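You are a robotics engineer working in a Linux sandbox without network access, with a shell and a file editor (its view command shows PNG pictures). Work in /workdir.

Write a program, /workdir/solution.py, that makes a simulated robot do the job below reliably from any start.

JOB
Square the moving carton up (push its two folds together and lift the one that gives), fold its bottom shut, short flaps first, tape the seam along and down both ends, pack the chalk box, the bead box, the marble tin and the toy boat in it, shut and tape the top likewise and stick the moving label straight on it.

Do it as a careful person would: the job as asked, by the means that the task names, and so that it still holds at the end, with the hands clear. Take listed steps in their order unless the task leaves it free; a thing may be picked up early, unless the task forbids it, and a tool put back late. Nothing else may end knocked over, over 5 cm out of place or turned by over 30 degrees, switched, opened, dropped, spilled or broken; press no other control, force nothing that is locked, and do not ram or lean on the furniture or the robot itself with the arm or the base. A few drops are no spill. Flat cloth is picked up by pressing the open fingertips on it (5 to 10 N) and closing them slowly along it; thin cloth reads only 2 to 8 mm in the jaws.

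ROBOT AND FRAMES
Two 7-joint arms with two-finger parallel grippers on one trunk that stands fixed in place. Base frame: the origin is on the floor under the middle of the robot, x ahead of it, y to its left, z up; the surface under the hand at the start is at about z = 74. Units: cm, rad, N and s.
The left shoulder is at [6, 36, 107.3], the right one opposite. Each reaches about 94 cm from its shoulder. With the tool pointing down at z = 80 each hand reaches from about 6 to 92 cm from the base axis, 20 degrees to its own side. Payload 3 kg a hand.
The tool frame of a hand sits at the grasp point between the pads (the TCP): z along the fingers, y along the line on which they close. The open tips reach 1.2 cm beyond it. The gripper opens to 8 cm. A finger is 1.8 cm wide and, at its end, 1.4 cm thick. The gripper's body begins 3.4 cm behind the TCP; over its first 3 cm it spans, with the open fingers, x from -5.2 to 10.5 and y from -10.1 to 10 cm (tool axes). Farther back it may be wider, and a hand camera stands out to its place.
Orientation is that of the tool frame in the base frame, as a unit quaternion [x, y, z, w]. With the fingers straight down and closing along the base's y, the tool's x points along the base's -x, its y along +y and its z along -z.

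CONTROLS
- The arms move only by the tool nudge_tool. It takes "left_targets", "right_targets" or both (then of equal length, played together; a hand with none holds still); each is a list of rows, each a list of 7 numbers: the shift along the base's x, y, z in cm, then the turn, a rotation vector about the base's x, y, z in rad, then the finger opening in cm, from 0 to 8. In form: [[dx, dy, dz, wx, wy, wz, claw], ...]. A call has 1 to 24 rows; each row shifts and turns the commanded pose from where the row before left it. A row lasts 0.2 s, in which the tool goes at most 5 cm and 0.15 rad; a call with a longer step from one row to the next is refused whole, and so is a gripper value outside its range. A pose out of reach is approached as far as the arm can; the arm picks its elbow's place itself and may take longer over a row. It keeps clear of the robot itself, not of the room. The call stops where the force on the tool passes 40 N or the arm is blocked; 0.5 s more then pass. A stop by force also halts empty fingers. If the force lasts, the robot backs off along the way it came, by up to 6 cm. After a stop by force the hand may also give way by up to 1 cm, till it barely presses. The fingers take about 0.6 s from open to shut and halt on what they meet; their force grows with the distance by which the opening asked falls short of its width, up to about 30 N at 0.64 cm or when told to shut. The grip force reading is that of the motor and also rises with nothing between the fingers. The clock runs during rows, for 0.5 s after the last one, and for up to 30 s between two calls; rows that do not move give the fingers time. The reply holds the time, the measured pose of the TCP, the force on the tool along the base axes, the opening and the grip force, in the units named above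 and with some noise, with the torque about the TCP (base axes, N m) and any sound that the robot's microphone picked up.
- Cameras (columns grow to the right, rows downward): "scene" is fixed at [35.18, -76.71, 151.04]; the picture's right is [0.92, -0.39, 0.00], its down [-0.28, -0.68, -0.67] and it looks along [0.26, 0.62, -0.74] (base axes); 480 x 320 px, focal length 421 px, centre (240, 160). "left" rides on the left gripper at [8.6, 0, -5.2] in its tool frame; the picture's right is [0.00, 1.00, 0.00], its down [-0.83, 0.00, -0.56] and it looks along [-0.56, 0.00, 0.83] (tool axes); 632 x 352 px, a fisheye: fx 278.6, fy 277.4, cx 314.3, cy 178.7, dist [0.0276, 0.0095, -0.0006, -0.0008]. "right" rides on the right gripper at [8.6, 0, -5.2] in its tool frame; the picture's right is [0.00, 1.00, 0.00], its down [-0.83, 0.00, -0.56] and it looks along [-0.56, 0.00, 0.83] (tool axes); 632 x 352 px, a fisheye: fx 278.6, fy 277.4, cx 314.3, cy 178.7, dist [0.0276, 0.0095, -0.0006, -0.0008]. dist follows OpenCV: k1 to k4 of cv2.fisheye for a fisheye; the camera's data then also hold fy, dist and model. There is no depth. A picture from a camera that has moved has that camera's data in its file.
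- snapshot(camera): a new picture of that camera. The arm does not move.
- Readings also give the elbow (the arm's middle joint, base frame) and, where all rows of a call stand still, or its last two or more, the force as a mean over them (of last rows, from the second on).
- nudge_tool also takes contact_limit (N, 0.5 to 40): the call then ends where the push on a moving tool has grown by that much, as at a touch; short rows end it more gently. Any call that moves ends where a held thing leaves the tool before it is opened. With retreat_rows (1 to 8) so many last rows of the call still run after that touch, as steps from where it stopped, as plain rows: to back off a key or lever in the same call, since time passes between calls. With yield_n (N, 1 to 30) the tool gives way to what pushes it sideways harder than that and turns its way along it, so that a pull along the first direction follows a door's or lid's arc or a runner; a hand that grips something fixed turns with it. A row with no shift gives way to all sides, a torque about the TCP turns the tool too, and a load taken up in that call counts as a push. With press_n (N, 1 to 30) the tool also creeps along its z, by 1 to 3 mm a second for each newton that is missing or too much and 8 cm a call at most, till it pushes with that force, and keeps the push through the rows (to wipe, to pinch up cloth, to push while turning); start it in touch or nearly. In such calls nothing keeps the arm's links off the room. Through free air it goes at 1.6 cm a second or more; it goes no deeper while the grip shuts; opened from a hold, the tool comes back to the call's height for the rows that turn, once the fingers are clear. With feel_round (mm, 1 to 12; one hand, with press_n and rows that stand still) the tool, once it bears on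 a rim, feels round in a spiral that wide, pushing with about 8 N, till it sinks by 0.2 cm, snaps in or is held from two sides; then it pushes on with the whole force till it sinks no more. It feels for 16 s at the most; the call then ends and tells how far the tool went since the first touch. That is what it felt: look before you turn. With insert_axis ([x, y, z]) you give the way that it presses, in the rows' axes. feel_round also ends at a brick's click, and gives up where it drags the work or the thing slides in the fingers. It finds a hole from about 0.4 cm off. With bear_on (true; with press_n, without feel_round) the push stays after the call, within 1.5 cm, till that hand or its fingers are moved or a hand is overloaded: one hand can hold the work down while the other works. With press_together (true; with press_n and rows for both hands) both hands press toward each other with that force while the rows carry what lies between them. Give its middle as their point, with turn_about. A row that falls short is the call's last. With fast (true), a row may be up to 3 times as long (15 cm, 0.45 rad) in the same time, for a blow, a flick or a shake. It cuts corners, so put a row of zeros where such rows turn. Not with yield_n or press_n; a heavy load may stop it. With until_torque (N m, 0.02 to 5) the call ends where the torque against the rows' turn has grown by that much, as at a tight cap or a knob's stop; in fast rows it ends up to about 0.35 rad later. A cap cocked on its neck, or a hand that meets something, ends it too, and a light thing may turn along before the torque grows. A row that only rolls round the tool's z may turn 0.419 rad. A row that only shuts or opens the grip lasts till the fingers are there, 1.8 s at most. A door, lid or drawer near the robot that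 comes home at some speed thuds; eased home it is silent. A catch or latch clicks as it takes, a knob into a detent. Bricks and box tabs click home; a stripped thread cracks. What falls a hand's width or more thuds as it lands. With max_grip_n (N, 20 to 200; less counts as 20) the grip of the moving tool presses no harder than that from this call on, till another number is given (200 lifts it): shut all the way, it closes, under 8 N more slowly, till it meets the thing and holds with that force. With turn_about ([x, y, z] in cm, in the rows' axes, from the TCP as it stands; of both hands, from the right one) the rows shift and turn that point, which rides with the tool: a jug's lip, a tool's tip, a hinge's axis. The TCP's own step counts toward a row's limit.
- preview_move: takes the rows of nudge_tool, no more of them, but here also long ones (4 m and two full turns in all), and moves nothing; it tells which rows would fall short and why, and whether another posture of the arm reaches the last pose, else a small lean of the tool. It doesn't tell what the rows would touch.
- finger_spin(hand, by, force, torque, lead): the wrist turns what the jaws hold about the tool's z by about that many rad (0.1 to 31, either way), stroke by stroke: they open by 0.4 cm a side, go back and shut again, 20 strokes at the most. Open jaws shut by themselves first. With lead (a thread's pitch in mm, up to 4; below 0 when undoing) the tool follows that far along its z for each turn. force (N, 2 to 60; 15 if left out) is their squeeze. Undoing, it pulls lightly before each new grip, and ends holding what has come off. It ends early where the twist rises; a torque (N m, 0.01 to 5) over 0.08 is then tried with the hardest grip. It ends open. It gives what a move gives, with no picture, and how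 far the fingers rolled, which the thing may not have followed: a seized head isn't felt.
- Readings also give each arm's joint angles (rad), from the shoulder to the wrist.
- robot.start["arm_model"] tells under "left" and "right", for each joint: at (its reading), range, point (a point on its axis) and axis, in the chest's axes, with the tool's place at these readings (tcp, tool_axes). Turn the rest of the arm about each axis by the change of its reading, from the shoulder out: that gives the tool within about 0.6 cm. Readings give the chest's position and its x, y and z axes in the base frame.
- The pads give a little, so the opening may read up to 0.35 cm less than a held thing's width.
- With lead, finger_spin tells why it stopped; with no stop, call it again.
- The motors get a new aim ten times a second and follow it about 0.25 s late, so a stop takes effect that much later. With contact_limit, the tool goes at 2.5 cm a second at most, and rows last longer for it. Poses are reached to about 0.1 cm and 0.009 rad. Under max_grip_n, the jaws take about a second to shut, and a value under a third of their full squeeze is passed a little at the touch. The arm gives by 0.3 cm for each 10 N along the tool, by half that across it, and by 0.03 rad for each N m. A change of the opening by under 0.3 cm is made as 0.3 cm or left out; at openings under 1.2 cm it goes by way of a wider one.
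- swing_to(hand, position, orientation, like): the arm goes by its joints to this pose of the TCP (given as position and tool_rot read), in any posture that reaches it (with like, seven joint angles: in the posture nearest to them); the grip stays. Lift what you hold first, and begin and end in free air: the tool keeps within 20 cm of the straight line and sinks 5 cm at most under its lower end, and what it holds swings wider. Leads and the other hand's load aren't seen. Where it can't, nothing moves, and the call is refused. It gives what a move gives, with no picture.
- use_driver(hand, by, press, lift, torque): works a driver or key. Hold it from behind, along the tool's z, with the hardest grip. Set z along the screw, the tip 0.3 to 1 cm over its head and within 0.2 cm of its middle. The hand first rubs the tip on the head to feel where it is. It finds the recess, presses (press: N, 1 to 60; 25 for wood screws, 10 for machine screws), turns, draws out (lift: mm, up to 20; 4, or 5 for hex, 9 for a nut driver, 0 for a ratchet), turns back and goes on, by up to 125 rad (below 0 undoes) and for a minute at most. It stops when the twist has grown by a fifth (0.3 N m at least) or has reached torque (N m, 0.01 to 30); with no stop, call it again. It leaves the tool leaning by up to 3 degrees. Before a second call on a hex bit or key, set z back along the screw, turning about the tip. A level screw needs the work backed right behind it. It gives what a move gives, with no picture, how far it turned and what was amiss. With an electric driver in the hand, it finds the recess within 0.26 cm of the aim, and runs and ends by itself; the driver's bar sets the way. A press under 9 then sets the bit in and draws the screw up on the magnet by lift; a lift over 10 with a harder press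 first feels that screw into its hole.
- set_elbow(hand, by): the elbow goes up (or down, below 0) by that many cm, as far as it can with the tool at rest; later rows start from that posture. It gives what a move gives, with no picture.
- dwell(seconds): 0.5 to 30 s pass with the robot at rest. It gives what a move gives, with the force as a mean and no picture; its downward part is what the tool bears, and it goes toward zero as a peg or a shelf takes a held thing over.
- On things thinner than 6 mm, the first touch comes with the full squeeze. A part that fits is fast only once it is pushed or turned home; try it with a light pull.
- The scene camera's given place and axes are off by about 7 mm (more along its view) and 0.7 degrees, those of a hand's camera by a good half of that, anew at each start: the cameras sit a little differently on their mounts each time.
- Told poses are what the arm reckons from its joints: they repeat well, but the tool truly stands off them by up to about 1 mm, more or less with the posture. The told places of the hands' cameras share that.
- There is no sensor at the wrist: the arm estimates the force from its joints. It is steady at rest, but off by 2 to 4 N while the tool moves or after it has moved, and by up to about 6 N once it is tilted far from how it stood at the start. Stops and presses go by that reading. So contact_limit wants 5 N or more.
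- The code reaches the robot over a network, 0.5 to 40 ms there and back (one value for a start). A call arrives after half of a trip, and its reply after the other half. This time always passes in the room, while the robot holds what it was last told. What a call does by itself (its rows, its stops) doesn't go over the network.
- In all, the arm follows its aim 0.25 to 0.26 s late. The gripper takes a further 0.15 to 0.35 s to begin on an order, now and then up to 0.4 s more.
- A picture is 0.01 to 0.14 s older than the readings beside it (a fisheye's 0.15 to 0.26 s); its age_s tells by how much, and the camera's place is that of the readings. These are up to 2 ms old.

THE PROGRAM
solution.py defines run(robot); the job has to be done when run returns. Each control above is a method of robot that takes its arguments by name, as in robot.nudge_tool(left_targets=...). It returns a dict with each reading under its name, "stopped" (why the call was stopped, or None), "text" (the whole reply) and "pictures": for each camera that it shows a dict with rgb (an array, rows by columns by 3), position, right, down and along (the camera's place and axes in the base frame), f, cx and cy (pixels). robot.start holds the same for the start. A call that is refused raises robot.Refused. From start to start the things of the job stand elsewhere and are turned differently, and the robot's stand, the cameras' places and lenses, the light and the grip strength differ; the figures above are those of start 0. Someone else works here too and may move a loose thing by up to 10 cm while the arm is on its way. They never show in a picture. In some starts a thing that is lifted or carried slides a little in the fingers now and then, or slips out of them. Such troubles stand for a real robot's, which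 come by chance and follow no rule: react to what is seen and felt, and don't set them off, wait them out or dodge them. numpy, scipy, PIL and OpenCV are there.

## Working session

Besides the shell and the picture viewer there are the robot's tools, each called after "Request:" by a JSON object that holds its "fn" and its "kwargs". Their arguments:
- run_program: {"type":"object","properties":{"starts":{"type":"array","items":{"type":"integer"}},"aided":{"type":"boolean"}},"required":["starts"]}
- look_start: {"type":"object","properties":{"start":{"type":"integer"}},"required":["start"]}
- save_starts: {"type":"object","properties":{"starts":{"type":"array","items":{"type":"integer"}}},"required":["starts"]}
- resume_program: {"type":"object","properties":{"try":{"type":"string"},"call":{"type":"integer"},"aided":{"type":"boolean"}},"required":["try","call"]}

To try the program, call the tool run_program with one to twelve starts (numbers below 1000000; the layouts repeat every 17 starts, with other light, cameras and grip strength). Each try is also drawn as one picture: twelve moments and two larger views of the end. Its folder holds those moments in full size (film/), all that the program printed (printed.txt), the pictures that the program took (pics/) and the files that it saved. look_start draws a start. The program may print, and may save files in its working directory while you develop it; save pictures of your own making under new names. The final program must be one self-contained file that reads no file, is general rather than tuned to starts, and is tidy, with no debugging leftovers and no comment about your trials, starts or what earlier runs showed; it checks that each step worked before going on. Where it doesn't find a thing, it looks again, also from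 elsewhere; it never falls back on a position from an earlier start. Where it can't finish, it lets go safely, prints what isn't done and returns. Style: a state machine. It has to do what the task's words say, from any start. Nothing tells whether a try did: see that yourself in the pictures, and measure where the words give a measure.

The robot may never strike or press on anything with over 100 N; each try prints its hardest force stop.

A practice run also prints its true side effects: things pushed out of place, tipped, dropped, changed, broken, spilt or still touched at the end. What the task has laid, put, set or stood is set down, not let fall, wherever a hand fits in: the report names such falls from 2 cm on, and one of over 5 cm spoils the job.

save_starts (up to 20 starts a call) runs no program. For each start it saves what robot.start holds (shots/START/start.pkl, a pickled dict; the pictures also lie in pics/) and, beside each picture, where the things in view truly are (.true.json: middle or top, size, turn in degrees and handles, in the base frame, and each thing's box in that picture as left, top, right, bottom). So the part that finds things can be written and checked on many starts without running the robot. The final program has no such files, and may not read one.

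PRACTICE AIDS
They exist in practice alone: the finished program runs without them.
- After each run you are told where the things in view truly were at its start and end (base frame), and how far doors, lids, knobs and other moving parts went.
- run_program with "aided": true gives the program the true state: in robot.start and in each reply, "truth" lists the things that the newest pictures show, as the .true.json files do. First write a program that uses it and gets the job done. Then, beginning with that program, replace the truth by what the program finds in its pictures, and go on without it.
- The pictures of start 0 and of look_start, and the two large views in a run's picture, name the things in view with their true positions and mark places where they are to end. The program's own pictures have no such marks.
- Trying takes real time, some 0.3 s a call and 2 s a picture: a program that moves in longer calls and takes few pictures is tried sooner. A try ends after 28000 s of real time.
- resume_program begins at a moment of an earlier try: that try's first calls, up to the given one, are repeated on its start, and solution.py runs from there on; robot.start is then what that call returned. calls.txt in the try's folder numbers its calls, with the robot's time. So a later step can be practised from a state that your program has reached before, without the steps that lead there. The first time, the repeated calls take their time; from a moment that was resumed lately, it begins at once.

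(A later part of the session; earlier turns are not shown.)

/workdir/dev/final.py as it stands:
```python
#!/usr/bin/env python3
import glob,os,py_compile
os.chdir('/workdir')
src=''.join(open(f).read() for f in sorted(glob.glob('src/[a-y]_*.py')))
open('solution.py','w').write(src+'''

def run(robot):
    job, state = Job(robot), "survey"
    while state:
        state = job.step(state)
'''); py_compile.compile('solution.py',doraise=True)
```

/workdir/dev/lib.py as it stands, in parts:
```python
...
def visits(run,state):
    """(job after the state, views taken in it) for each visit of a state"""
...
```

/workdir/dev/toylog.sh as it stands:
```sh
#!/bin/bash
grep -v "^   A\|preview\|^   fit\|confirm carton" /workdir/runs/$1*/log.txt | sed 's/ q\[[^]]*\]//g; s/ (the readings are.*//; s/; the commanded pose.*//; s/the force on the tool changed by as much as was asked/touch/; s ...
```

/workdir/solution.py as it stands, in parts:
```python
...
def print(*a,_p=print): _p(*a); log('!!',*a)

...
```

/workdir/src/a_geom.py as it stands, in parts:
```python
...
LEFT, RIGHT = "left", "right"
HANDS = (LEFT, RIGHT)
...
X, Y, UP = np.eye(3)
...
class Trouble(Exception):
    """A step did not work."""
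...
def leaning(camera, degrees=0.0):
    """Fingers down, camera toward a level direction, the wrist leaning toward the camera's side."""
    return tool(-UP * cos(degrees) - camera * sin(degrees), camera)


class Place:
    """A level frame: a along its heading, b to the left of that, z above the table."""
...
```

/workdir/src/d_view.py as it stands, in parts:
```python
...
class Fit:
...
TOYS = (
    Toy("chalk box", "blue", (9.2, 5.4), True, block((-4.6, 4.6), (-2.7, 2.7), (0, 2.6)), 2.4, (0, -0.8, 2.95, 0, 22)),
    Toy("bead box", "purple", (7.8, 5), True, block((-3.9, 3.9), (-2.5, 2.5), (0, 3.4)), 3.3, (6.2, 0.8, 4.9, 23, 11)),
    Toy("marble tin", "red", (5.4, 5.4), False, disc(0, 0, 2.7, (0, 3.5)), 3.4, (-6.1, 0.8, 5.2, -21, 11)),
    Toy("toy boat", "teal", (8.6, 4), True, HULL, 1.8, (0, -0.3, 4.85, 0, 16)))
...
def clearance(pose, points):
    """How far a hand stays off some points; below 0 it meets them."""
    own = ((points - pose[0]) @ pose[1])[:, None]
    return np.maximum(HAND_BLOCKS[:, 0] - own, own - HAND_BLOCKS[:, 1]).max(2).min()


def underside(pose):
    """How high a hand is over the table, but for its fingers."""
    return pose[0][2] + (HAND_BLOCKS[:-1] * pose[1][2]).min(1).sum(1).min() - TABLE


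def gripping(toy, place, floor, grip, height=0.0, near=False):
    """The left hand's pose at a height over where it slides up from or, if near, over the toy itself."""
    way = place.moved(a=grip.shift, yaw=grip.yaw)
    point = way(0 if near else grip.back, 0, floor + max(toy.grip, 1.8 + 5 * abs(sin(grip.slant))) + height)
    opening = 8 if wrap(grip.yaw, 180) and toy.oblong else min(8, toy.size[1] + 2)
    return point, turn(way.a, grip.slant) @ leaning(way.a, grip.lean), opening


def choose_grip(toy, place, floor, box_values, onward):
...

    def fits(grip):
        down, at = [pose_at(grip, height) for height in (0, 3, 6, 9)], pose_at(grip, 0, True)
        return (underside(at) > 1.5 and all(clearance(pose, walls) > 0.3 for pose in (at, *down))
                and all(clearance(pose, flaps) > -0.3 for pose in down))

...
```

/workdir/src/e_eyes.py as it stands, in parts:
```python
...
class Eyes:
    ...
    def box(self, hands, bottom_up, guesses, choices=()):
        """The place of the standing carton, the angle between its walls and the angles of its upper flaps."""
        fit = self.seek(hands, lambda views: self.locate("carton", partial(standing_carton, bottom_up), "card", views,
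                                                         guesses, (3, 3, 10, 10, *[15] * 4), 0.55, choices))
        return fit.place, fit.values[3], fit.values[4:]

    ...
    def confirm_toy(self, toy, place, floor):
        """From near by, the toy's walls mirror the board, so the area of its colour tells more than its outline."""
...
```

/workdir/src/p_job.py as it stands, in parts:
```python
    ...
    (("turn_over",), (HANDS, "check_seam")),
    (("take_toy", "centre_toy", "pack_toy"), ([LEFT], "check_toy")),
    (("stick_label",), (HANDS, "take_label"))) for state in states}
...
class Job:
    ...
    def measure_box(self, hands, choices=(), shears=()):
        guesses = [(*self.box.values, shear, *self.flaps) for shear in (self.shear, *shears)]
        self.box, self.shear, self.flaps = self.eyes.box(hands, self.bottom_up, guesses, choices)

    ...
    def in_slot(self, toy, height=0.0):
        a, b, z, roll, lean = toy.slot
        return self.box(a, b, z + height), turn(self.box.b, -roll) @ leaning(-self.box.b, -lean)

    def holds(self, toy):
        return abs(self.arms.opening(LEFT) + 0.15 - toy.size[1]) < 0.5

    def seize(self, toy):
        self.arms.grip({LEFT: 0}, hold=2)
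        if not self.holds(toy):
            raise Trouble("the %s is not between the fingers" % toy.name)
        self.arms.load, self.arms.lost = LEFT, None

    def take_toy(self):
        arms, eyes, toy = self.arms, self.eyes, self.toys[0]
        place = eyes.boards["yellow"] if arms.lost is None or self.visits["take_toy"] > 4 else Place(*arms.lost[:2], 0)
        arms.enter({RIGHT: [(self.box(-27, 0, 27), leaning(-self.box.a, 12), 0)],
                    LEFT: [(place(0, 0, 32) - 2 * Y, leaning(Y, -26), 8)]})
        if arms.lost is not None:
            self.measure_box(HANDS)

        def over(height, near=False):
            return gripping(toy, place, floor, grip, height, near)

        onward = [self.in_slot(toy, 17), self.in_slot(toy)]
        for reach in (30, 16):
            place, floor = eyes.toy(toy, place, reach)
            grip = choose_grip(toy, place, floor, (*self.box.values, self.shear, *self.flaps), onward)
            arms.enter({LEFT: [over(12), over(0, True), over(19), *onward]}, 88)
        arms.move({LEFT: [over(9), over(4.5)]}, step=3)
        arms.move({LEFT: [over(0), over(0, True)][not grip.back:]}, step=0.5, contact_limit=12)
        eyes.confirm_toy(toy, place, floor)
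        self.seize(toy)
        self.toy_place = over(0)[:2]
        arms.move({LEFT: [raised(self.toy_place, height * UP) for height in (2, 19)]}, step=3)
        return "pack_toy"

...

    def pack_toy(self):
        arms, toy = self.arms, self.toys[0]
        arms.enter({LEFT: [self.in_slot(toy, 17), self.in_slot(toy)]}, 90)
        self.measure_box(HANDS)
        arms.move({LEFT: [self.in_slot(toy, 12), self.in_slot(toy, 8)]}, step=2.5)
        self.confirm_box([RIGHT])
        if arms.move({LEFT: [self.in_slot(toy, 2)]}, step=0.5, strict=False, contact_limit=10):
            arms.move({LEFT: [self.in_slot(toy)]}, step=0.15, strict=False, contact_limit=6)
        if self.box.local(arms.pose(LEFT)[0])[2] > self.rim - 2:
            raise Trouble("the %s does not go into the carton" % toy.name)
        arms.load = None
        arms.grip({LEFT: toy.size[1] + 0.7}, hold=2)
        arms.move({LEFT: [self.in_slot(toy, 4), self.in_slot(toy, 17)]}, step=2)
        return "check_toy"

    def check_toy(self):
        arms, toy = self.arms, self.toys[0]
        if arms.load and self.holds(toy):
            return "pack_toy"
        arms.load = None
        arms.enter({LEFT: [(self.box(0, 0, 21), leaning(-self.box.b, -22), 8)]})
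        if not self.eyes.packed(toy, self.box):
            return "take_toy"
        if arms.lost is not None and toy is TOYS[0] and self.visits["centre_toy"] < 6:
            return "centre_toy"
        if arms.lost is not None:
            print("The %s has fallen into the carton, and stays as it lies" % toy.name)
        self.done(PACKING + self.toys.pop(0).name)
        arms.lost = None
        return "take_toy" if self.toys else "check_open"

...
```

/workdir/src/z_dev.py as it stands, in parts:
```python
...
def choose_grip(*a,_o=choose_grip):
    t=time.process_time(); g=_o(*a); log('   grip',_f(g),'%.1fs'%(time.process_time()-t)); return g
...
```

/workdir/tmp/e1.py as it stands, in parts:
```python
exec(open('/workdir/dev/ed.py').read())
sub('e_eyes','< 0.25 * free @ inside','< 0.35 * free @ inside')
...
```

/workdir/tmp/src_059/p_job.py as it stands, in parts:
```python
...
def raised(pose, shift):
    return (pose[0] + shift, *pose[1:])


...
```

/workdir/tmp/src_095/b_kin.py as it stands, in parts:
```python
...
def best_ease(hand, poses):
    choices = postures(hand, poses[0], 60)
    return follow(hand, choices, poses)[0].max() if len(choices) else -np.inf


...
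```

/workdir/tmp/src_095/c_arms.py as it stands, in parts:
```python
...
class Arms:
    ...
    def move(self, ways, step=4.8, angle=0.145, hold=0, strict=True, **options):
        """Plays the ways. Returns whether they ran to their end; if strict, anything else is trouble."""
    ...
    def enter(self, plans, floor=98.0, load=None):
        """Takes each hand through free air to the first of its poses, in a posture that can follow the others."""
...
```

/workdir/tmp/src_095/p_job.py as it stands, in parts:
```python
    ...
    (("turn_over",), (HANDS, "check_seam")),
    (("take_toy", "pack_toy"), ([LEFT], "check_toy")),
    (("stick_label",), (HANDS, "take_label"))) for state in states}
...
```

```bash
cd /workdir && cp -r src tmp/src_099 && cat > tmp/e.py <<'EOF'
exec(open('/workdir/dev/ed.py').read())
J='src/p_job.py'
s=open(J).read()
a=s.index('    def take_toy(self):'); b=s.index('    def pack_toy(self):')
s=s[:a]+'''    def see_toy(self, toy, around):
        self.arms.enter({RIGHT: [(self.box(-27, 0, 27), leaning(-self.box.a, 12), 0)],
                         LEFT: [(around(0, 0, 32) - 2 * Y, leaning(Y, -26), 8)]})
        if self.arms.lost is not None:
            self.measure_box(HANDS)
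        return self.eyes.toy(toy, around, 30)

    def take_toy(self):
        """Looks for the next toy from over its board or, failing that, from where it has slipped out, and lifts it."""
        arms, eyes, toy = self.arms, self.eyes, self.toys[0]
        try:
            place, floor = self.see_toy(toy, eyes.boards["yellow"])
        except Trouble:
            if arms.lost is None:
                raise
            place, floor = self.see_toy(toy, Place(*arms.lost[:2], 0))

        def over(height, near=False):
            return gripping(toy, place, floor, grip, height, near)

        onward = [self.in_slot(toy, 17), self.in_slot(toy)]
        for closer in (False, True):
            if closer:
                place, floor = eyes.toy(toy, place, 16)
            grip = choose_grip(toy, place, floor, (*self.box.values, self.shear, *self.flaps), onward)
            arms.enter({LEFT: [over(12), over(0, True), over(19), *onward]}, 88)
        arms.move({LEFT: [over(9), over(4.5)]}, step=3)
        arms.move({LEFT: [over(0), over(0, True)][not grip.back:]}, step=0.5, contact_limit=12)
        eyes.confirm_toy(toy, place, floor)
        arms.grip({LEFT: 0}, hold=2)
        if not self.holds(toy):
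            raise Trouble("the %s is not between the fingers" % toy.name)
        arms.load, arms.lost, self.toy_place = LEFT, None, over(0)[:2]
        arms.move({LEFT: [raised(self.toy_place, height * UP) for height in (2, 19)]}, step=3)
        return "pack_toy"

'''+s[b:]
a=s.index('    def seize(self, toy):'); b=s.index('    def see_toy(')
s=s[:a]+s[b:]
s=s.replace('''        if arms.lost is not None and toy is TOYS[0] and self.visits["centre_toy"] < 6:
            return "centre_toy"
''','')
s=s.replace('("take_toy", "centre_toy", "pack_toy")','("take_toy", "pack_toy")')
open(J,'w').write(s)
V='src/d_view.py'
s=open(V).read()
a=s.index('    def fits(grip):')
s=s[:a]+'''    def fits(margin, grip):
        down, at = [pose_at(grip, height) for height in (0, 3, 6, 9)], pose_at(grip, 0, True)
        return (underside(at) > 1.5 and all(clearance(pose, walls) > margin for pose in (at, *down))
                and all(clearance(pose, flaps) > -0.3 for pose in down))

    def merit(grip):
        poses = [pose_at(grip, 12), pose_at(grip, 0, True), pose_at(grip, 19), *onward]
        return min(0.4, best_ease(LEFT, poses)) - costs[grip] / 30

    for margin in (0.3, -0.1, -0.5):
        found = list(islice(filter(partial(fits, margin), sorted(costs, key=costs.get)), 8))
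        if found:
            return max(found, key=merit)
    raise Trouble("the hand does not fit in where the %s lies" % toy.name)
'''
open(V,'w').write(s)
EOF
python3 tmp/e.py && grep -n "seize\|centre_toy" src/*.py dev/main.py; python3 dev/mk.py from=095_start1037:check_toy stop=check_open; cat src/z_dev.py | head -90
```

```text
resume 095_start1037 348
# ---- dev only
import pickle, json, time, traceback
np.set_printoptions(precision=1, suppress=True, linewidth=220)
_log=open('log.txt','w')
def log(*a): _log.write(' '.join(str(x) for x in a)+'\n'); _log.flush()
TRUTH={}; NCALL=[0]; QUIET=[False]
def _f(v): return '['+' '.join('%.1f'%x for x in v)+']'
_call=Arms.call
def _logged(self,name,**kw):
    try: rep=_call(self,name,**kw)
    except Exception as e: log('REFUSED',name,e); raise
    NCALL[0]+=1
    if name=='snapshot':
        for t in rep.get('truth') or []: TRUTH[t['name']]=dict(t,n=NCALL[0])
        return rep
    if name=='preview_move':
        if 'short' in rep['text']: log('#%d preview'%NCALL[0],rep['text'][:220])
        return rep
    hs=[h for h in HANDS if h+'_targets' in kw or kw.get('hand')==h]
    ex=[l for l in rep['text'].split('\n') if not l.startswith(('t:','left_','right_','chest','left joints','right joints','stops so far'))]
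    if not QUIET[0] or ex and not ex[0].startswith('heard'):
        log('#%d %.0fs%s'%(NCALL[0],rep['t'],' sw' if name=='swing_to' else ''),*['%s%s F%s o%.1f q%s'%(h[0].upper(),_f(self.pose(h)[0]),_f(self.force(h)),self.opening(h),'['+' '.join('%.2f'%x for x in self.joints(h))+']') for h in hs],' | '.join(ex)[:200])
    return rep
Arms.call=_logged
import sys
def _pic(self,cam,_o=Arms.picture):
    pic=_o(self,cam); tr=self.readings.get('truth'); name='%03d_%s_%s'%(NCALL[0],STATE[0],cam[0])
    pickle.dump({'pic':pic,'truth':tr,'state':{k:v for k,v in self.readings.items() if k.startswith(('left','right','t'))and k!='truth'}},open(name+'.pkl','wb')); cv2.imwrite(name+'.png',pic['rgb'][:,:,::-1]); return pic
Arms.picture=_pic; STATE=['']
def tell(*keys):
    for n,t in TRUTH.items():
        if any(k in n for k in keys) and t['n']>=NCALL[0]-1: log('   T',n,{k:v for k,v in t.items() if k in('centre','top','yaw','tilt','now','handles')})
def angles():
    c=TRUTH.get('moving carton'); i=TRUTH.get('moving carton inside'); new=lambda t:t and t['n']>=NCALL[0]-1
    log('   A',' '.join('%s=%.0f'%(''.join(w[0] for w in n.split()[2:]),t['now']) for n,t in sorted(TRUTH.items()) if 'now' in t and new(t) and abs(t['now'])>1.5), new(c) and (c['centre'],c['yaw'],c['tilt']), new(i) and i['top'])
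def _settle(fits,*a,_o=settle,**k):
    r=_o(fits,*a,**k); log('   fit',*['%s %.2f'%(_f(f.values),f.agreement) for f in fits]); return r
settle=_settle
def _wrapeyes(name):
    o=getattr(Eyes,name)
    def w(self,*a,**k):
        try: return o(self,*a,**k)
        finally: angles()
    setattr(Eyes,name,w)
for _n in ('calibrate','lying','box','confirm'): _wrapeyes(_n)
def _gih(self,_o=Eyes.gun_in_hand,**k):
    r=_o(self,**k); t=TRUTH.get('red tape gun')
    if t and t['n']>=NCALL[0]-1:
        g=compose(self.arms.pose(RIGHT),r); log('   gun err centre',_f(g[0]+g[1]@vec(5,1.67,0)-t['centre']),'handle',_f(g[0]+g[1]@vec(-4.4,0,0)-t['handles'][0]))
    return r
Eyes.gun_in_hand=_gih
def _gun(self,*a,_o=Eyes.gun):
    r=_o(self,*a); log('   gun centre',_f(r(5,1.67)),'%.1f'%r.yaw); tell('gun'); return r
Eyes.gun=_gun
def choose_grip(*a,_o=choose_grip):
    t=time.process_time(); g=_o(*a); log('   grip',_f(g),'%.1fs'%(time.process_time()-t)); return g
def _toy(self,toy,*a,_o=Eyes.toy):
    r=_o(self,toy,*a); log('   toy',_f(r[0].values),r[1]); tell(toy.name); return r
Eyes.toy=_toy
def _pack(self,_o=Job.pack_toy):
    try: return _o(self)
    finally: tell('chalk','bead','tin','boat'); angles()
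Job.pack_toy=_pack
def _look(self,*a,_o=Eyes.look):
    r=_o(self,*a)
    if 'label' in STATE[0]: tell('moving label')
    return r
Eyes.look=_look

def print(*a,_p=print): _p(*a); log('!!',*a)

def _conf(self,what,*a,_o=Eyes.confirm):
    log('   confirm',what,_f(a[3]))
    try: return _o(self,what,*a)
    finally:
        if 'carton' not in what: tell(what)
Eyes.confirm=_conf

def _conft(self,toy,*a,_o=Eyes.confirm_toy):
    try: return _o(self,toy,*a)
    finally: tell(toy.name)
Eyes.confirm_toy=_conft
```

Request:
{"fn": "resume_program", "kwargs": {"try": "095_start1037", "call": 348, "aided": true}}

```text
start 1037: the program ran to its end; ended at 533 s after 65 calls; force stops 0; side effects: none; picture: runs/100_start1037/film.png
truly, at the start (base frame, cm): moving carton middle [61.4, -2.2, 74.2], turned -95.0 degrees; chalk box middle [51.8, 17.0, 76.4], turned -4.0 degrees; moving carton inside top [56.9, -1.8, 81.8], turned -95.0 degrees; bead box middle [72.9, 25.5, 76.8], turned -4.0 degrees; marble tin middle [62.6, 25.2, 76.8], turned -91.0 degrees; toy boat middle [67.3, 16.5, 77.0], turned -5.0 degrees; moving label middle [68.9, -52.4, 82.6], turned -91.0 degrees; small yellow play board middle [61.4, 26.6, 74.5], turned -91.0 degrees; moving carton back bottom flap middle [51.1, -16.3, 75.1], turned to 0.0 degrees (shut 90.0, open 0.0); moving carton back wall middle [60.0, -17.2, 75.1], turned to 178.0 degrees (shut 90.0, open 0.0); moving carton right bottom flap middle [51.2, -19.9, 74.4], turned to -0.0 degrees (shut 90.0, open 0.0); moving carton right wall middle [59.6, -20.7, 74.4], turned to 2.0 degrees (shut 90.0, open 0.0); moving carton back top flap middle [68.8, -18.0, 75.1], turned to 0.0 degrees (shut 90.0, open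 0.0); red tape gun middle [62.2, -35.9, 78.0], turned -1.0 degrees; moving carton front bottom flap middle [52.5, -1.4, 74.2], turned to 0.0 degrees (shut 90.0, open 0.0); moving carton left bottom flap middle [53.3, 2.1, 74.8], turned to 0.0 degrees (shut 90.0, open 0.0)
truly, at the end (base frame, cm): moving carton middle [63.7, -7.9, 79.2], turned -59.0 degrees; chalk box middle [58.2, -11.9, 75.6], turned 32.0 degrees; bead box middle [53.0, -6.3, 76.4], turned 30.0 degrees; marble tin middle [63.1, -17.3, 76.5], turned 142.0 degrees; toy boat middle [58.2, -11.5, 78.9], turned 32.0 degrees; moving label middle [68.9, -52.4, 82.6], turned -91.0 degrees; moving carton back top flap middle [47.9, -18.2, 85.9], turned to -64.8 degrees (shut 90.0, open 0.0); moving carton front top flap middle [66.6, -6.1, 86.1], turned to -62.7 degrees (shut 90.0, open 0.0); moving carton left top flap middle [49.7, 0.0, 86.2], turned to -53.2 degrees (shut 90.0, open 0.0); moving carton right top flap middle [64.9, -24.5, 85.7], turned to -61.6 degrees (shut 90.0, open 0.0); moving carton back wall middle [50.8, -16.4, 79.2], turned to 92.4 degrees (shut 90.0, open 0.0); moving carton right wall middle [63.0, -21.7, 79.2], turned to 87.6 degrees (shut 90.0, open 0.0); moving carton left wall middle [51.4, -2.6, 79.2], turned to 87.6 degrees (shut 90.0, open 0.0); moving carton back bottom flap middle [54.1, -14.4, 74.2], turned to 90.0 degrees (shut 90.0, open 0.0); moving carton front bottom flap middle [60.4, -9.9, 74.2], turned to 90.0 degrees (shut 90.0, open 0.0); moving carton right bottom flap middle [60.9, -18.5, 74.5], turned to 89.7 degrees (shut 90.0, open 0.0)
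truly, parts that move: moving carton back bottom flap turns from 90 (shut) to 0 (open) degrees: 0 at the start, 0 to 90 on the way, 90 at the end; moving carton back wall turns from 90 (shut) to 0 (open) degrees: 178 at the start, 92.4 to 178 on the way, 92.4 at the end; moving carton right bottom flap turns from 90 (shut) to 0 (open) degrees: -0 at the start, -0 to 89.7 on the way, 89.7 at the end; moving carton right wall turns from 90 (shut) to 0 (open) degrees: 2 at the start, 2 to 87.6 on the way, 87.6 at the end; moving carton back top flap turns from 90 (shut) to 0 (open) degrees: 0 at the start, -64.9 to 0 on the way, -64.8 at the end; moving carton front bottom flap turns from 90 (shut) to 0 (open) degrees: 0 at the start, 0 to 90 on the way, 90 at the end; moving carton left bottom flap turns from 90 (shut) to 0 (open) degrees: 0 at the start, 0 to 89.7 on the way, 89.7 at the end; moving carton right top flap turns from 90 (shut) to 0 (open) degrees: -61.8 at the start, -61.8 to -61.6 on the way, -61.6 at the end
```

```bash
cd /workdir && dev/toylog.sh 100 | head -40; python3 dev/final.py && python3 dev/names.py solution.py; awk 'length>120' solution.py; wc -l solution.py; tail -12 solution.py; cp solution.py tmp/solution_101.py; cp -r src tmp/src_101; python3 -c "
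for s in range(1039,1062): print(s, s%17, end='; ')"
```

```text
== check_toy 348 461s
#350 462s L[57.9 -11.5 95.0] F[-0.7 0.3 0.1] o8.0 
== take_toy 351 462s
#354 465s L[61.7 26.7 105.9] F[0.1 -0.4 0.2] o8.0
   toy [58.2 4.8 -96.5] 0.0
   T marble tin {'centre': [58.3, 4.8, 75.7], 'yaw': -168.0, 'tilt': 180}
   grip [195.0 29.0 0.0 0.0 8.0] 0.5s
#359 469s L[57.1 12.8 89.4] F[0.4 -0.9 1.0] o7.4 
   toy [58.3 4.4 133.9] 0.0
   T marble tin {'centre': [58.3, 4.8, 75.7], 'yaw': -168.0, 'tilt': 180}
   grip [315.0 29.0 0.0 0.0 8.0] 0.8s
#362 471s L[58.5 12.5 89.4] F[0.2 -1.4 0.7] o7.4 
#363 472s L[58.5 12.4 81.9] F[0.7 0.2 2.4] o7.4 
#364 478s L[58.4 4.9 77.4] F[0.5 0.3 0.4] o7.4 
#365 478s L[58.3 4.4 77.4] F[0.1 -0.9 0.4] o7.4 
   T marble tin {'centre': [58.3, 4.8, 75.7], 'yaw': -168.0, 'tilt': 180}
#367 481s L[58.3 4.4 77.4] F[-0.1 -1.7 0.4] o5.2 
#368 483s L[58.4 12.4 96.3] F[0.0 -1.0 0.1] o5.2 
== pack_toy 368 483s
#370 486s L[60.0 -17.3 96.2] F[-0.3 -0.8 -1.3] o5.2 
#373 488s L[59.8 -17.9 87.1] F[-0.2 0.4 0.2] o5.2 
#375 491s L[59.8 -17.8 81.1] F[-1.1 -0.5 1.0] o5.2 
#376 494s L[59.7 -17.8 79.7] F[-0.5 -1.4 2.0] o5.2 stopped in row 14 (left hand): touch
#377 496s L[59.7 -17.9 79.8] F[-1.0 -0.5 3.7] o6.2 
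#378 498s L[59.7 -17.8 96.2] F[0.8 -0.8 -1.3] o6.2 
== check_toy 378 498s
#380 499s L[57.2 -12.2 95.0] F[0.0 -1.5 0.8] o8.0 
== take_toy 381 499s
#383 500s L[57.2 -5.9 96.2] F[-0.3 -1.5 -0.8] o8.0
#384 503s sw L[61.8 26.9 106.0] F[0.0 -1.5 -0.4] o8.0 
#385 504s L[61.8 26.9 106.0] F[0.2 -1.5 -1.2] o8.0 
#388 505s
#389 505s L[61.7 26.8 106.0] F[2.1 -1.2 -0.5] o8.0
   toy [66.3 18.4 -3.2] 1.1
   T toy boat {'centre': [67.3, 18.7, 77.0], 'yaw': -6.0, 'tilt': 0}
   grip [0.0 -16.0 0.0 0.0 0.0] 0.2s
#392 509s L[66.3 18.3 88.8] F[-1.2 0.2 2.2] o6.0 
   toy [66.4 18.9 -6.3] 1.1
   T toy boat {'centre': [67.3, 18.7, 77.0], 'yaw': -6.0, 'tilt': 0}
   grip [0.0 -16.0 0.0 0.0 0.0] 0.3s
undefined set()
no attr set()
unused {'row', 'run'}
1893 solution.py
                arms.enter({LEFT: [raised(self.toy_place, 19 * UP), self.toy_place]})
                arms.move({LEFT: [self.toy_place]}, step=0.5, strict=False, contact_limit=8)
                arms.load = None
        self.draw_back(HANDS)
        print("Not done: " + ", ".join(self.todo))
        return None


def run(robot):
    job, state = Job(robot), "survey"
    while state:
        state = job.step(state)
1039 2; 1040 3; 1041 4; 1042 5; 1043 6; 1044 7; 1045 8; 1046 9; 1047 10; 1048 11; 1049 12; 1050 13; 1051 14; 1052 15; 1053 16; 1054 0; 1055 1; 1056 2; 1057 3; 1058 4; 1059 5; 1060 6; 1061 7; 
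```

Request:
{"fn": "run_program", "kwargs": {"starts": [1039,1040,1041,1042,1043,1044,1079,1046,1047,1048,1049,1050]}}

```text
start 1039: the program ran to its end; ended at 836 s after 656 calls; force stops 0; side effects: none; picture: runs/101_start1039/film.png
truly, at the start (base frame, cm): moving carton middle [48.2, 5.6, 74.2], turned -72.0 degrees; chalk box middle [42.5, 29.0, 76.4], turned -4.0 degrees; moving carton inside top [43.9, 4.2, 81.8], turned -72.0 degrees; bead box middle [63.6, 37.4, 76.8], turned -4.0 degrees; marble tin middle [53.4, 37.1, 76.8], turned -91.0 degrees; toy boat middle [58.1, 28.5, 77.0], turned -5.0 degrees; moving label middle [63.1, -44.9, 82.6], turned -87.0 degrees; small yellow play board middle [52.1, 38.6, 74.5], turned -91.0 degrees; moving carton left top flap middle [55.2, 11.6, 74.8], turned to 0.0 degrees (shut 90.0, open 0.0); moving carton back top flap middle [61.3, -5.9, 75.1], turned to 0.0 degrees (shut 90.0, open 0.0); moving carton left wall middle [47.1, 8.9, 74.8], turned to 2.0 degrees (shut 90.0, open 0.0); moving carton back wall middle [52.8, -8.7, 75.1], turned to 178.0 degrees (shut 90.0, open 0.0); red tape gun middle [55.0, -29.0, 78.0], turned 3.0 degrees; moving carton front top flap middle [56.6, 8.3, 74.2], turned to 0.0 degrees (shut 90.0, open 0.0); tennis ball middle [77.0, 51.8, 77.3], turned 83.0 degrees; moving carton leaflet middle [92.0, 5.7, 87.3], turned -98.0 degrees
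truly, at the end (base frame, cm): moving carton middle [64.1, 0.4, 79.2], turned -53.0 degrees; moving label middle [55.4, -6.5, 84.5], turned 36.0 degrees; moving carton right top flap middle [62.4, -10.5, 83.9], turned to 89.7 degrees (shut 90.0, open 0.0); moving carton left top flap middle [53.8, 1.5, 83.9], turned to 89.7 degrees (shut 90.0, open 0.0); moving carton back top flap middle [55.2, -7.1, 84.3], turned to 89.9 degrees (shut 90.0, open 0.0); moving carton front top flap middle [61.0, -1.9, 84.3], turned to 90.0 degrees (shut 90.0, open 0.0); moving carton right wall middle [64.9, -13.4, 79.2], turned to 87.4 degrees (shut 90.0, open 0.0); moving carton left wall middle [51.4, 4.4, 79.2], turned to 87.4 degrees (shut 90.0, open 0.0); moving carton back wall middle [52.2, -9.4, 79.2], turned to 92.6 degrees (shut 90.0, open 0.0); red tape gun middle [54.4, -29.6, 78.0], turned 5.0 degrees; moving carton leaflet middle [92.0, 5.7, 87.3], turned -98.0 degrees; small brown play board middle [55.7, -37.6, 74.5], turned -87.0 degrees; label feeder middle [65.7, -44.8, 78.8], turned -87.0 degrees
truly, parts that move: moving carton left top flap turns from 90 (shut) to 0 (open) degrees: 0 at the start, -122.1 to 91.7 on the way, 89.7 at the end; moving carton back top flap turns from 90 (shut) to 0 (open) degrees: 0 at the start, -126 to 90.1 on the way, 89.9 at the end; moving carton left wall turns from 90 (shut) to 0 (open) degrees: 2 at the start, 2 to 91.9 on the way, 87.4 at the end; moving carton back wall turns from 90 (shut) to 0 (open) degrees: 178 at the start, 88.1 to 178 on the way, 92.6 at the end; moving carton front top flap turns from 90 (shut) to 0 (open) degrees: 0 at the start, -122.9 to 90.1 on the way, 90 at the end; moving carton left bottom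 flap turns from 90 (shut) to 0 (open) degrees: 0 at the start, -1.4 to 95.8 on the way, 89.7 at the end; moving carton back bottom flap turns from 90 (shut) to 0 (open) degrees: 0 at the start, -26.9 to 90.3 on the way, 90 at the end; moving carton front bottom flap turns from 90 (shut) to 0 (open) degrees: 0 at the start, -28 to 90.3 on the way, 90 at the end
In aim_gun: the right arm cannot follow the seam
In aim_gun: the right arm cannot follow the seam
In aim_gun: the right arm cannot follow the seam

start 1040: the program ran to its end; ended at 722 s after 561 calls; force stops 0; side effects: none; picture: runs/101_start1040/film.png
truly, at the start (base frame, cm): moving carton middle [65.5, 13.1, 74.2], turned -96.0 degrees; chalk box middle [52.5, 32.3, 76.4], turned -3.0 degrees; moving carton inside top [61.1, 13.5, 81.8], turned -96.0 degrees; bead box middle [73.5, 41.0, 76.8], turned -3.0 degrees; marble tin middle [63.3, 40.6, 76.8], turned -90.0 degrees; toy boat middle [68.1, 32.0, 77.0], turned -4.0 degrees; moving label middle [70.0, -37.1, 82.6], turned -92.0 degrees; red tape gun middle [63.5, -20.5, 78.0], turned -2.0 degrees; moving carton back wall middle [64.1, -1.9, 75.1], turned to 178.0 degrees (shut 90.0, open 0.0); moving carton back top flap middle [72.9, -2.7, 75.1], turned to 0.0 degrees (shut 90.0, open 0.0); moving carton back bottom flap middle [55.2, -1.0, 75.1], turned to 0.0 degrees (shut 90.0, open 0.0); small brown play board middle [63.3, -29.1, 74.5], turned -92.0 degrees; label feeder middle [72.6, -37.2, 78.8], turned -92.0 degrees; small yellow play board middle [62.0, 42.0, 74.5], turned -90.0 degrees; moving carton front top flap middle [74.4, 12.2, 74.2], turned to 0.0 degrees (shut 90.0, open 0.0); moving carton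 front bottom flap middle [56.7, 13.9, 74.2], turned to 0.0 degrees (shut 90.0, open 0.0)
truly, at the end (base frame, cm): moving carton middle [63.9, 9.4, 79.2], turned -49.0 degrees; moving label middle [56.0, 1.8, 84.5], turned 41.0 degrees; moving carton left top flap middle [53.6, 9.7, 83.9], turned to 89.8 degrees (shut 90.0, open 0.0); moving carton right top flap middle [63.1, -1.5, 83.9], turned to 89.8 degrees (shut 90.0, open 0.0); moving carton front top flap middle [61.0, 6.9, 84.3], turned to 90.2 degrees (shut 90.0, open 0.0); moving carton back top flap middle [55.7, 1.3, 84.3], turned to 90.1 degrees (shut 90.0, open 0.0); moving carton left wall middle [50.9, 12.5, 79.2], turned to 87.4 degrees (shut 90.0, open 0.0); moving carton right wall middle [65.8, -4.3, 79.2], turned to 87.4 degrees (shut 90.0, open 0.0); moving carton back wall middle [52.8, -1.2, 79.2], turned to 92.6 degrees (shut 90.0, open 0.0); red tape gun middle [63.3, -20.5, 78.0], turned -2.0 degrees; small brown play board middle [63.3, -29.1, 74.5], turned -92.0 degrees; moving carton leaflet middle [93.7, 16.0, 87.3], turned -89.0 degrees; label feeder middle [72.6, -37.2, 78.8], turned -92.0 degrees
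truly, parts that move: moving carton back wall turns from 90 (shut) to 0 (open) degrees: 178 at the start, 75.2 to 178 on the way, 92.6 at the end; moving carton back top flap turns from 90 (shut) to 0 (open) degrees: 0 at the start, -126.9 to 90.3 on the way, 90.1 at the end; moving carton back bottom flap turns from 90 (shut) to 0 (open) degrees: 0 at the start, -27.2 to 90.3 on the way, 90 at the end; moving carton front top flap turns from 90 (shut) to 0 (open) degrees: 0 at the start, -124.3 to 90.3 on the way, 90.2 at the end; moving carton front bottom flap turns from 90 (shut) to 0 (open) degrees: 0 at the start, -27.5 to 90.3 on the way, 90 at the end; moving carton left bottom flap turns from 90 (shut) to 0 (open) degrees: 0 at the start, -1.5 to 95.4 on the way, 89.7 at the end; moving carton left wall turns from 90 (shut) to 0 (open) degrees: 2 at the start, 2 to 104.8 on the way, 87.4 at the end; moving carton left top flap turns from 90 (shut) to 0 (open) degrees: 0 at the start, -122.4 to 99.6 on the way, 89.8 at the end

start 1041: the program ran to its end; ended at 724 s after 564 calls; force stops 0; side effects: none; picture: runs/101_start1041/film.png
truly, at the start (base frame, cm): moving carton middle [56.8, 9.7, 74.2], turned -86.0 degrees; chalk box middle [46.0, 53.0, 76.4], turned -101.0 degrees; moving carton inside top [52.3, 9.4, 81.8], turned -86.0 degrees; bead box middle [51.9, 31.1, 76.8], turned -101.0 degrees; marble tin middle [52.8, 41.2, 76.8], turned 172.0 degrees; toy boat middle [43.7, 37.6, 77.0], turned -102.0 degrees; moving label middle [66.1, -41.3, 82.6], turned -87.0 degrees; moving carton back bottom flap middle [49.1, -5.9, 75.1], turned to 0.0 degrees (shut 90.0, open 0.0); moving carton back wall middle [57.9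, -5.2, 75.1], turned to 178.0 degrees (shut 90.0, open 0.0); red tape gun middle [58.0, -25.4, 78.0], turned 3.0 degrees; moving carton back top flap middle [66.8, -4.5, 75.1], turned to 0.0 degrees (shut 90.0, open 0.0); moving carton front bottom flap middle [47.9, 9.0, 74.2], turned to 0.0 degrees (shut 90.0, open 0.0); moving carton left bottom flap middle [48.1, 12.6, 74.8], turned to 0.0 degrees (shut 90.0, open 0.0); moving carton left wall middle [56.5, 13.2, 74.8], turned to 2.0 degrees (shut 90.0, open 0.0); small yellow play board middle [54.4, 42.3, 74.5], turned 172.0 degrees; moving carton front top flap middle [65.6, 10.4, 74.2], turned to 0.0 degrees (shut 90.0, open 0.0)
truly, at the end (base frame, cm): moving carton middle [64.5, 2.7, 79.2], turned -53.0 degrees; moving label middle [56.0, -4.5, 84.5], turned 37.0 degrees; moving carton right top flap middle [62.9, -8.2, 83.9], turned to 89.9 degrees (shut 90.0, open 0.0); moving carton left top flap middle [54.3, 3.8, 83.9], turned to 89.9 degrees (shut 90.0, open 0.0); moving carton front top flap middle [61.5, 0.4, 84.3], turned to 90.2 degrees (shut 90.0, open 0.0); moving carton back top flap middle [55.7, -4.8, 84.3], turned to 90.2 degrees (shut 90.0, open 0.0); moving carton right wall middle [65.3, -11.1, 79.2], turned to 87.4 degrees (shut 90.0, open 0.0); moving carton left wall middle [51.9, 6.7, 79.2], turned to 87.4 degrees (shut 90.0, open 0.0); moving carton back wall middle [52.7, -7.1, 79.2], turned to 92.6 degrees (shut 90.0, open 0.0); red tape gun middle [58.0, -25.5, 78.0], turned 2.0 degrees; small brown play board middle [58.6, -34.0, 74.5], turned -87.0 degrees; label feeder middle [68.7, -41.2, 78.8], turned -87.0 degrees; moving carton leaflet middle [95.7, 3.7, 87.3], turned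 -88.0 degrees
truly, parts that move: moving carton back bottom flap turns from 90 (shut) to 0 (open) degrees: 0 at the start, -28 to 90 on the way, 90 at the end; moving carton back wall turns from 90 (shut) to 0 (open) degrees: 178 at the start, 75 to 178 on the way, 92.6 at the end; moving carton back top flap turns from 90 (shut) to 0 (open) degrees: 0 at the start, -127.5 to 90.3 on the way, 90.2 at the end; moving carton front bottom flap turns from 90 (shut) to 0 (open) degrees: 0 at the start, -27.5 to 90 on the way, 90 at the end; moving carton left bottom flap turns from 90 (shut) to 0 (open) degrees: 0 at the start, -1.4 to 96.8 on the way, 89.7 at the end; moving carton left wall turns from 90 (shut) to 0 (open) degrees: 2 at the start, 2 to 105 on the way, 87.4 at the end; moving carton front top flap turns from 90 (shut) to 0 (open) degrees: 0 at the start, -123.7 to 90.3 on the way, 90.2 at the end; moving carton left top flap turns from 90 (shut) to 0 (open) degrees: 0 at the start, -123.3 to 100.8 on the way, 89.9 at the end

start 1042: the program ran to its end; ended at 736 s after 558 calls; force stops 0; side effects: none; picture: runs/101_start1042/film.png
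truly, at the start (base frame, cm): moving carton middle [53.4, -5.2, 74.2], turned -92.0 degrees; chalk box middle [66.4, 39.9, 76.4], turned 172.0 degrees; moving carton inside top [48.9, -5.1, 81.8], turned -92.0 degrees; bead box middle [44.7, 33.2, 76.8], turned 172.0 degrees; marble tin middle [54.9, 32.6, 76.8], turned 85.0 degrees; toy boat middle [50.9, 41.6, 77.0], turned 171.0 degrees; moving label middle [63.4, -58.9, 82.6], turned -91.0 degrees; moving carton back wall middle [52.9, -20.2, 75.1], turned to 178.0 degrees (shut 90.0, open 0.0); small yellow play board middle [56.1, 31.1, 74.5], turned 85.0 degrees; moving carton right wall middle [52.8, -23.7, 74.4], turned to 2.0 degrees (shut 90.0, open 0.0); moving carton back bottom flap middle [44.1, -19.9, 75.1], turned to 0.0 degrees (shut 90.0, open 0.0); moving carton back top flap middle [61.8, -20.5, 75.1], turned to 0.0 degrees (shut 90.0, open 0.0); moving carton left wall middle [53.5, -1.7, 74.8], turned to 2.0 degrees (shut 90.0, open 0.0); moving carton front bottom flap middle [44.5, -5.0, 74.2], turned to 0.0 degrees (shut 90.0, open 0.0); moving carton front top flap middle [62.2, -5.5, 74.2], turned to 0.0 degrees (shut 90.0, open 0.0); moving carton left bottom flap middle [45.0, -1.5, 74.8], turned to 0.0 degrees (shut 90.0, open 0.0)
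truly, at the end (base frame, cm): moving carton middle [64.5, -4.8, 79.2], turned -59.0 degrees; moving label middle [55.2, -11.1, 84.5], turned 31.0 degrees; moving carton right top flap middle [61.7, -15.5, 83.9], turned to 89.7 degrees (shut 90.0, open 0.0); moving carton left top flap middle [54.4, -2.7, 83.9], turned to 89.7 degrees (shut 90.0, open 0.0); moving carton back top flap middle [54.9, -11.4, 84.3], turned to 90.0 degrees (shut 90.0, open 0.0); moving carton front top flap middle [61.2, -6.8, 84.3], turned to 90.0 degrees (shut 90.0, open 0.0); moving carton right wall middle [63.8, -18.7, 79.2], turned to 87.4 degrees (shut 90.0, open 0.0); moving carton left wall middle [52.3, 0.5, 79.2], turned to 87.4 degrees (shut 90.0, open 0.0); moving carton back wall middle [51.6, -13.3, 79.2], turned to 92.6 degrees (shut 90.0, open 0.0); red tape gun middle [56.3, -42.2, 78.0], turned -1.0 degrees; moving carton leaflet middle [97.2, -5.1, 87.3], turned -78.0 degrees; small yellow play board middle [56.1, 31.1, 74.5], turned 85.0 degrees
truly, parts that move: moving carton back wall turns from 90 (shut) to 0 (open) degrees: 178 at the start, 88.5 to 178 on the way, 92.6 at the end; moving carton right wall turns from 90 (shut) to 0 (open) degrees: 2 at the start, 2 to 91.5 on the way, 87.4 at the end; moving carton back bottom flap turns from 90 (shut) to 0 (open) degrees: 0 at the start, -26.6 to 90.3 on the way, 90 at the end; moving carton back top flap turns from 90 (shut) to 0 (open) degrees: 0 at the start, -126.9 to 90.2 on the way, 90 at the end; moving carton left wall turns from 90 (shut) to 0 (open) degrees: 2 at the start, 2 to 91.5 on the way, 87.4 at the end; moving carton front bottom flap turns from 90 (shut) to 0 (open) degrees: 0 at the start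, -28.3 to 90.3 on the way, 90 at the end; moving carton front top flap turns from 90 (shut) to 0 (open) degrees: 0 at the start, -122 to 90.2 on the way, 90 at the end; moving carton left bottom flap turns from 90 (shut) to 0 (open) degrees: 0 at the start, -1 to 95.6 on the way, 89.7 at the end

start 1043: the program ran to its end; ended at 762 s after 583 calls; force stops 0; side effects: none; picture: runs/101_start1043/film.png
truly, at the start (base frame, cm): moving carton middle [63.3, 2.5, 74.2], turned -69.0 degrees; chalk box middle [57.5, 22.3, 76.4], turned -3.0 degrees; moving carton inside top [59.1, 0.9, 81.8], turned -69.0 degrees; bead box middle [78.5, 31.0, 76.8], turned -3.0 degrees; marble tin middle [68.3, 30.6, 76.8], turned -90.0 degrees; toy boat middle [73.1, 22.0, 77.0], turned -4.0 degrees; moving label middle [74.2, -50.3, 82.6], turned -92.0 degrees; moving carton back bottom flap middle [60.5, -14.7, 75.1], turned to 0.0 degrees (shut 90.0, open 0.0); moving carton back wall middle [68.7, -11.5, 75.1], turned to 178.0 degrees (shut 90.0, open 0.0); moving carton back top flap middle [77.0, -8.3, 75.1], turned to 0.0 degrees (shut 90.0, open 0.0); red tape gun middle [67.6, -33.7, 78.0], turned -2.0 degrees; moving carton front bottom flap middle [55.0, -0.7, 74.2], turned to 0.0 degrees (shut 90.0, open 0.0); moving carton left bottom flap middle [54.1, 2.7, 74.8], turned to 0.0 degrees (shut 90.0, open 0.0); moving carton left wall middle [62.0, 5.7, 74.8], turned to 2.0 degrees (shut 90.0, open 0.0); moving carton front top flap middle [71.6, 5.7, 74.2], turned to 0.0 degrees (shut 90.0, open 0.0); moving carton left top flap middle [69.9, 8.8, 74.8], turned to 0.0 degrees (shut 90.0, open 0.0)
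truly, at the end (base frame, cm): moving carton middle [64.1, -3.1, 79.2], turned -57.0 degrees; moving label middle [55.0, -9.6, 84.5], turned 33.0 degrees; moving carton right top flap middle [61.8, -13.8, 83.9], turned to 89.8 degrees (shut 90.0, open 0.0); moving carton left top flap middle [54.0, -1.3, 83.9], turned to 89.8 degrees (shut 90.0, open 0.0); moving carton back top flap middle [54.8, -9.9, 84.3], turned to 90.1 degrees (shut 90.0, open 0.0); moving carton front top flap middle [60.9, -5.2, 84.3], turned to 90.2 degrees (shut 90.0, open 0.0); moving carton right wall middle [64.0, -16.9, 79.2], turned to 87.5 degrees (shut 90.0, open 0.0); moving carton left wall middle [51.7, 1.8, 79.2], turned to 87.5 degrees (shut 90.0, open 0.0); moving carton back wall middle [51.6, -12.0, 79.2], turned to 92.5 degrees (shut 90.0, open 0.0); red tape gun middle [67.3, -33.8, 78.0], turned -2.0 degrees; small brown play board middle [67.5, -42.3, 74.5], turned -92.0 degrees
truly, parts that move: moving carton back bottom flap turns from 90 (shut) to 0 (open) degrees: 0 at the start, -27.7 to 90 on the way, 90 at the end; moving carton back wall turns from 90 (shut) to 0 (open) degrees: 178 at the start, 77.2 to 178 on the way, 92.5 at the end; moving carton back top flap turns from 90 (shut) to 0 (open) degrees: 0 at the start, -125.6 to 90.3 on the way, 90.1 at the end; moving carton front bottom flap turns from 90 (shut) to 0 (open) degrees: 0 at the start, -28.3 to 90 on the way, 90 at the end; moving carton left bottom flap turns from 90 (shut) to 0 (open) degrees: 0 at the start, -1.4 to 97 on the way, 89.7 at the end; moving carton left wall turns from 90 (shut) to 0 (open) degrees: 2 at the start, 2 to 102.8 on the way, 87.5 at the end; moving carton front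 top flap turns from 90 (shut) to 0 (open) degrees: 0 at the start, -123.5 to 90.3 on the way, 90.2 at the end; moving carton left top flap turns from 90 (shut) to 0 (open) degrees: 0 at the start, -121.7 to 93.2 on the way, 89.8 at the end

start 1044: the program ran to its end; ended at 724 s after 562 calls; force stops 0; side effects: none; picture: runs/101_start1044/film.png
truly, at the start (base frame, cm): moving carton middle [47.8, 3.0, 74.2], turned -80.0 degrees; chalk box middle [63.7, 28.8, 76.4], turned 96.0 degrees; moving carton inside top [43.4, 2.3, 81.8], turned -80.0 degrees; bead box middle [51.7, 48.1, 76.8], turned 96.0 degrees; marble tin middle [53.7, 38.1, 76.8], turned 9.0 degrees; toy boat middle [61.4, 44.2, 77.0], turned 95.0 degrees; moving label middle [59.0, -47.7, 82.6], turned -88.0 degrees; moving carton back top flap middle [59.1, -10.2, 75.1], turned to 0.0 degrees (shut 90.0, open 0.0); red tape gun middle [51.4, -31.6, 78.0], turned 2.0 degrees; moving carton back wall middle [50.4, -11.7, 75.1], turned to 178.0 degrees (shut 90.0, open 0.0); small yellow play board middle [52.6, 36.6, 74.5], turned 9.0 degrees; moving carton leaflet middle [82.3, 5.7, 87.3], turned -92.0 degrees; moving carton right bottom flap middle [42.6, -16.7, 74.4], turned to -0.0 degrees (shut 90.0, open 0.0); moving carton back bottom flap middle [41.6, -13.3, 75.1], turned to 0.0 degrees (shut 90.0, open 0.0); moving carton front top flap middle [56.6, 4.5, 74.2], turned to 0.0 degrees (shut 90.0, open 0.0); moving carton left top flap middle [55.6, 7.9, 74.8], turned to 0.0 degrees (shut 90.0, open 0.0)
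truly, at the end (base frame, cm): moving carton middle [64.2, -2.9, 79.2], turned -57.0 degrees; moving label middle [55.2, -9.2, 84.5], turned 33.0 degrees; moving carton right top flap middle [61.8, -13.6, 83.9], turned to 89.7 degrees (shut 90.0, open 0.0); moving carton left top flap middle [54.1, -1.1, 83.9], turned to 89.7 degrees (shut 90.0, open 0.0); moving carton back top flap middle [54.9, -9.7, 84.3], turned to 89.6 degrees (shut 90.0, open 0.0); moving carton front top flap middle [61.0, -4.9, 84.3], turned to 89.7 degrees (shut 90.0, open 0.0); moving carton right wall middle [64.1, -16.7, 79.2], turned to 87.4 degrees (shut 90.0, open 0.0); moving carton left wall middle [51.9, 2.1, 79.2], turned to 87.4 degrees (shut 90.0, open 0.0); moving carton back wall middle [51.7, -11.8, 79.2], turned to 92.6 degrees (shut 90.0, open 0.0); red tape gun middle [51.0, -31.8, 78.0], turned 2.0 degrees; moving carton leaflet middle [82.3, 5.7, 87.3], turned -92.0 degrees; label feeder middle [61.6, -47.6, 78.8], turned -88.0 degrees; small brown play board middle [51.8, -40.1, 74.5], turned -88.0 degrees
truly, parts that move: moving carton back top flap turns from 90 (shut) to 0 (open) degrees: 0 at the start, -126.3 to 89.7 on the way, 89.6 at the end; moving carton back wall turns from 90 (shut) to 0 (open) degrees: 178 at the start, 75.6 to 178 on the way, 92.6 at the end; moving carton right bottom flap turns from 90 (shut) to 0 (open) degrees: -0 at the start, -1.4 to 96.7 on the way, 89.7 at the end; moving carton back bottom flap turns from 90 (shut) to 0 (open) degrees: 0 at the start, -26 to 90.2 on the way, 90 at the end; moving carton front top flap turns from 90 (shut) to 0 (open) degrees: 0 at the start, -122.7 to 89.8 on the way, 89.7 at the end; moving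 carton left top flap turns from 90 (shut) to 0 (open) degrees: 0 at the start, -122.5 to 92.5 on the way, 89.7 at the end; moving carton left wall turns from 90 (shut) to 0 (open) degrees: 2 at the start, 2 to 104.4 on the way, 87.4 at the end; moving carton left bottom flap turns from 90 (shut) to 0 (open) degrees: 0 at the start, -0.9 to 96.6 on the way, 89.7 at the end

start 1079: the program ran to its end; ended at 533 s after 445 calls; force stops 0; side effects: none; picture: runs/101_start1079/film.png
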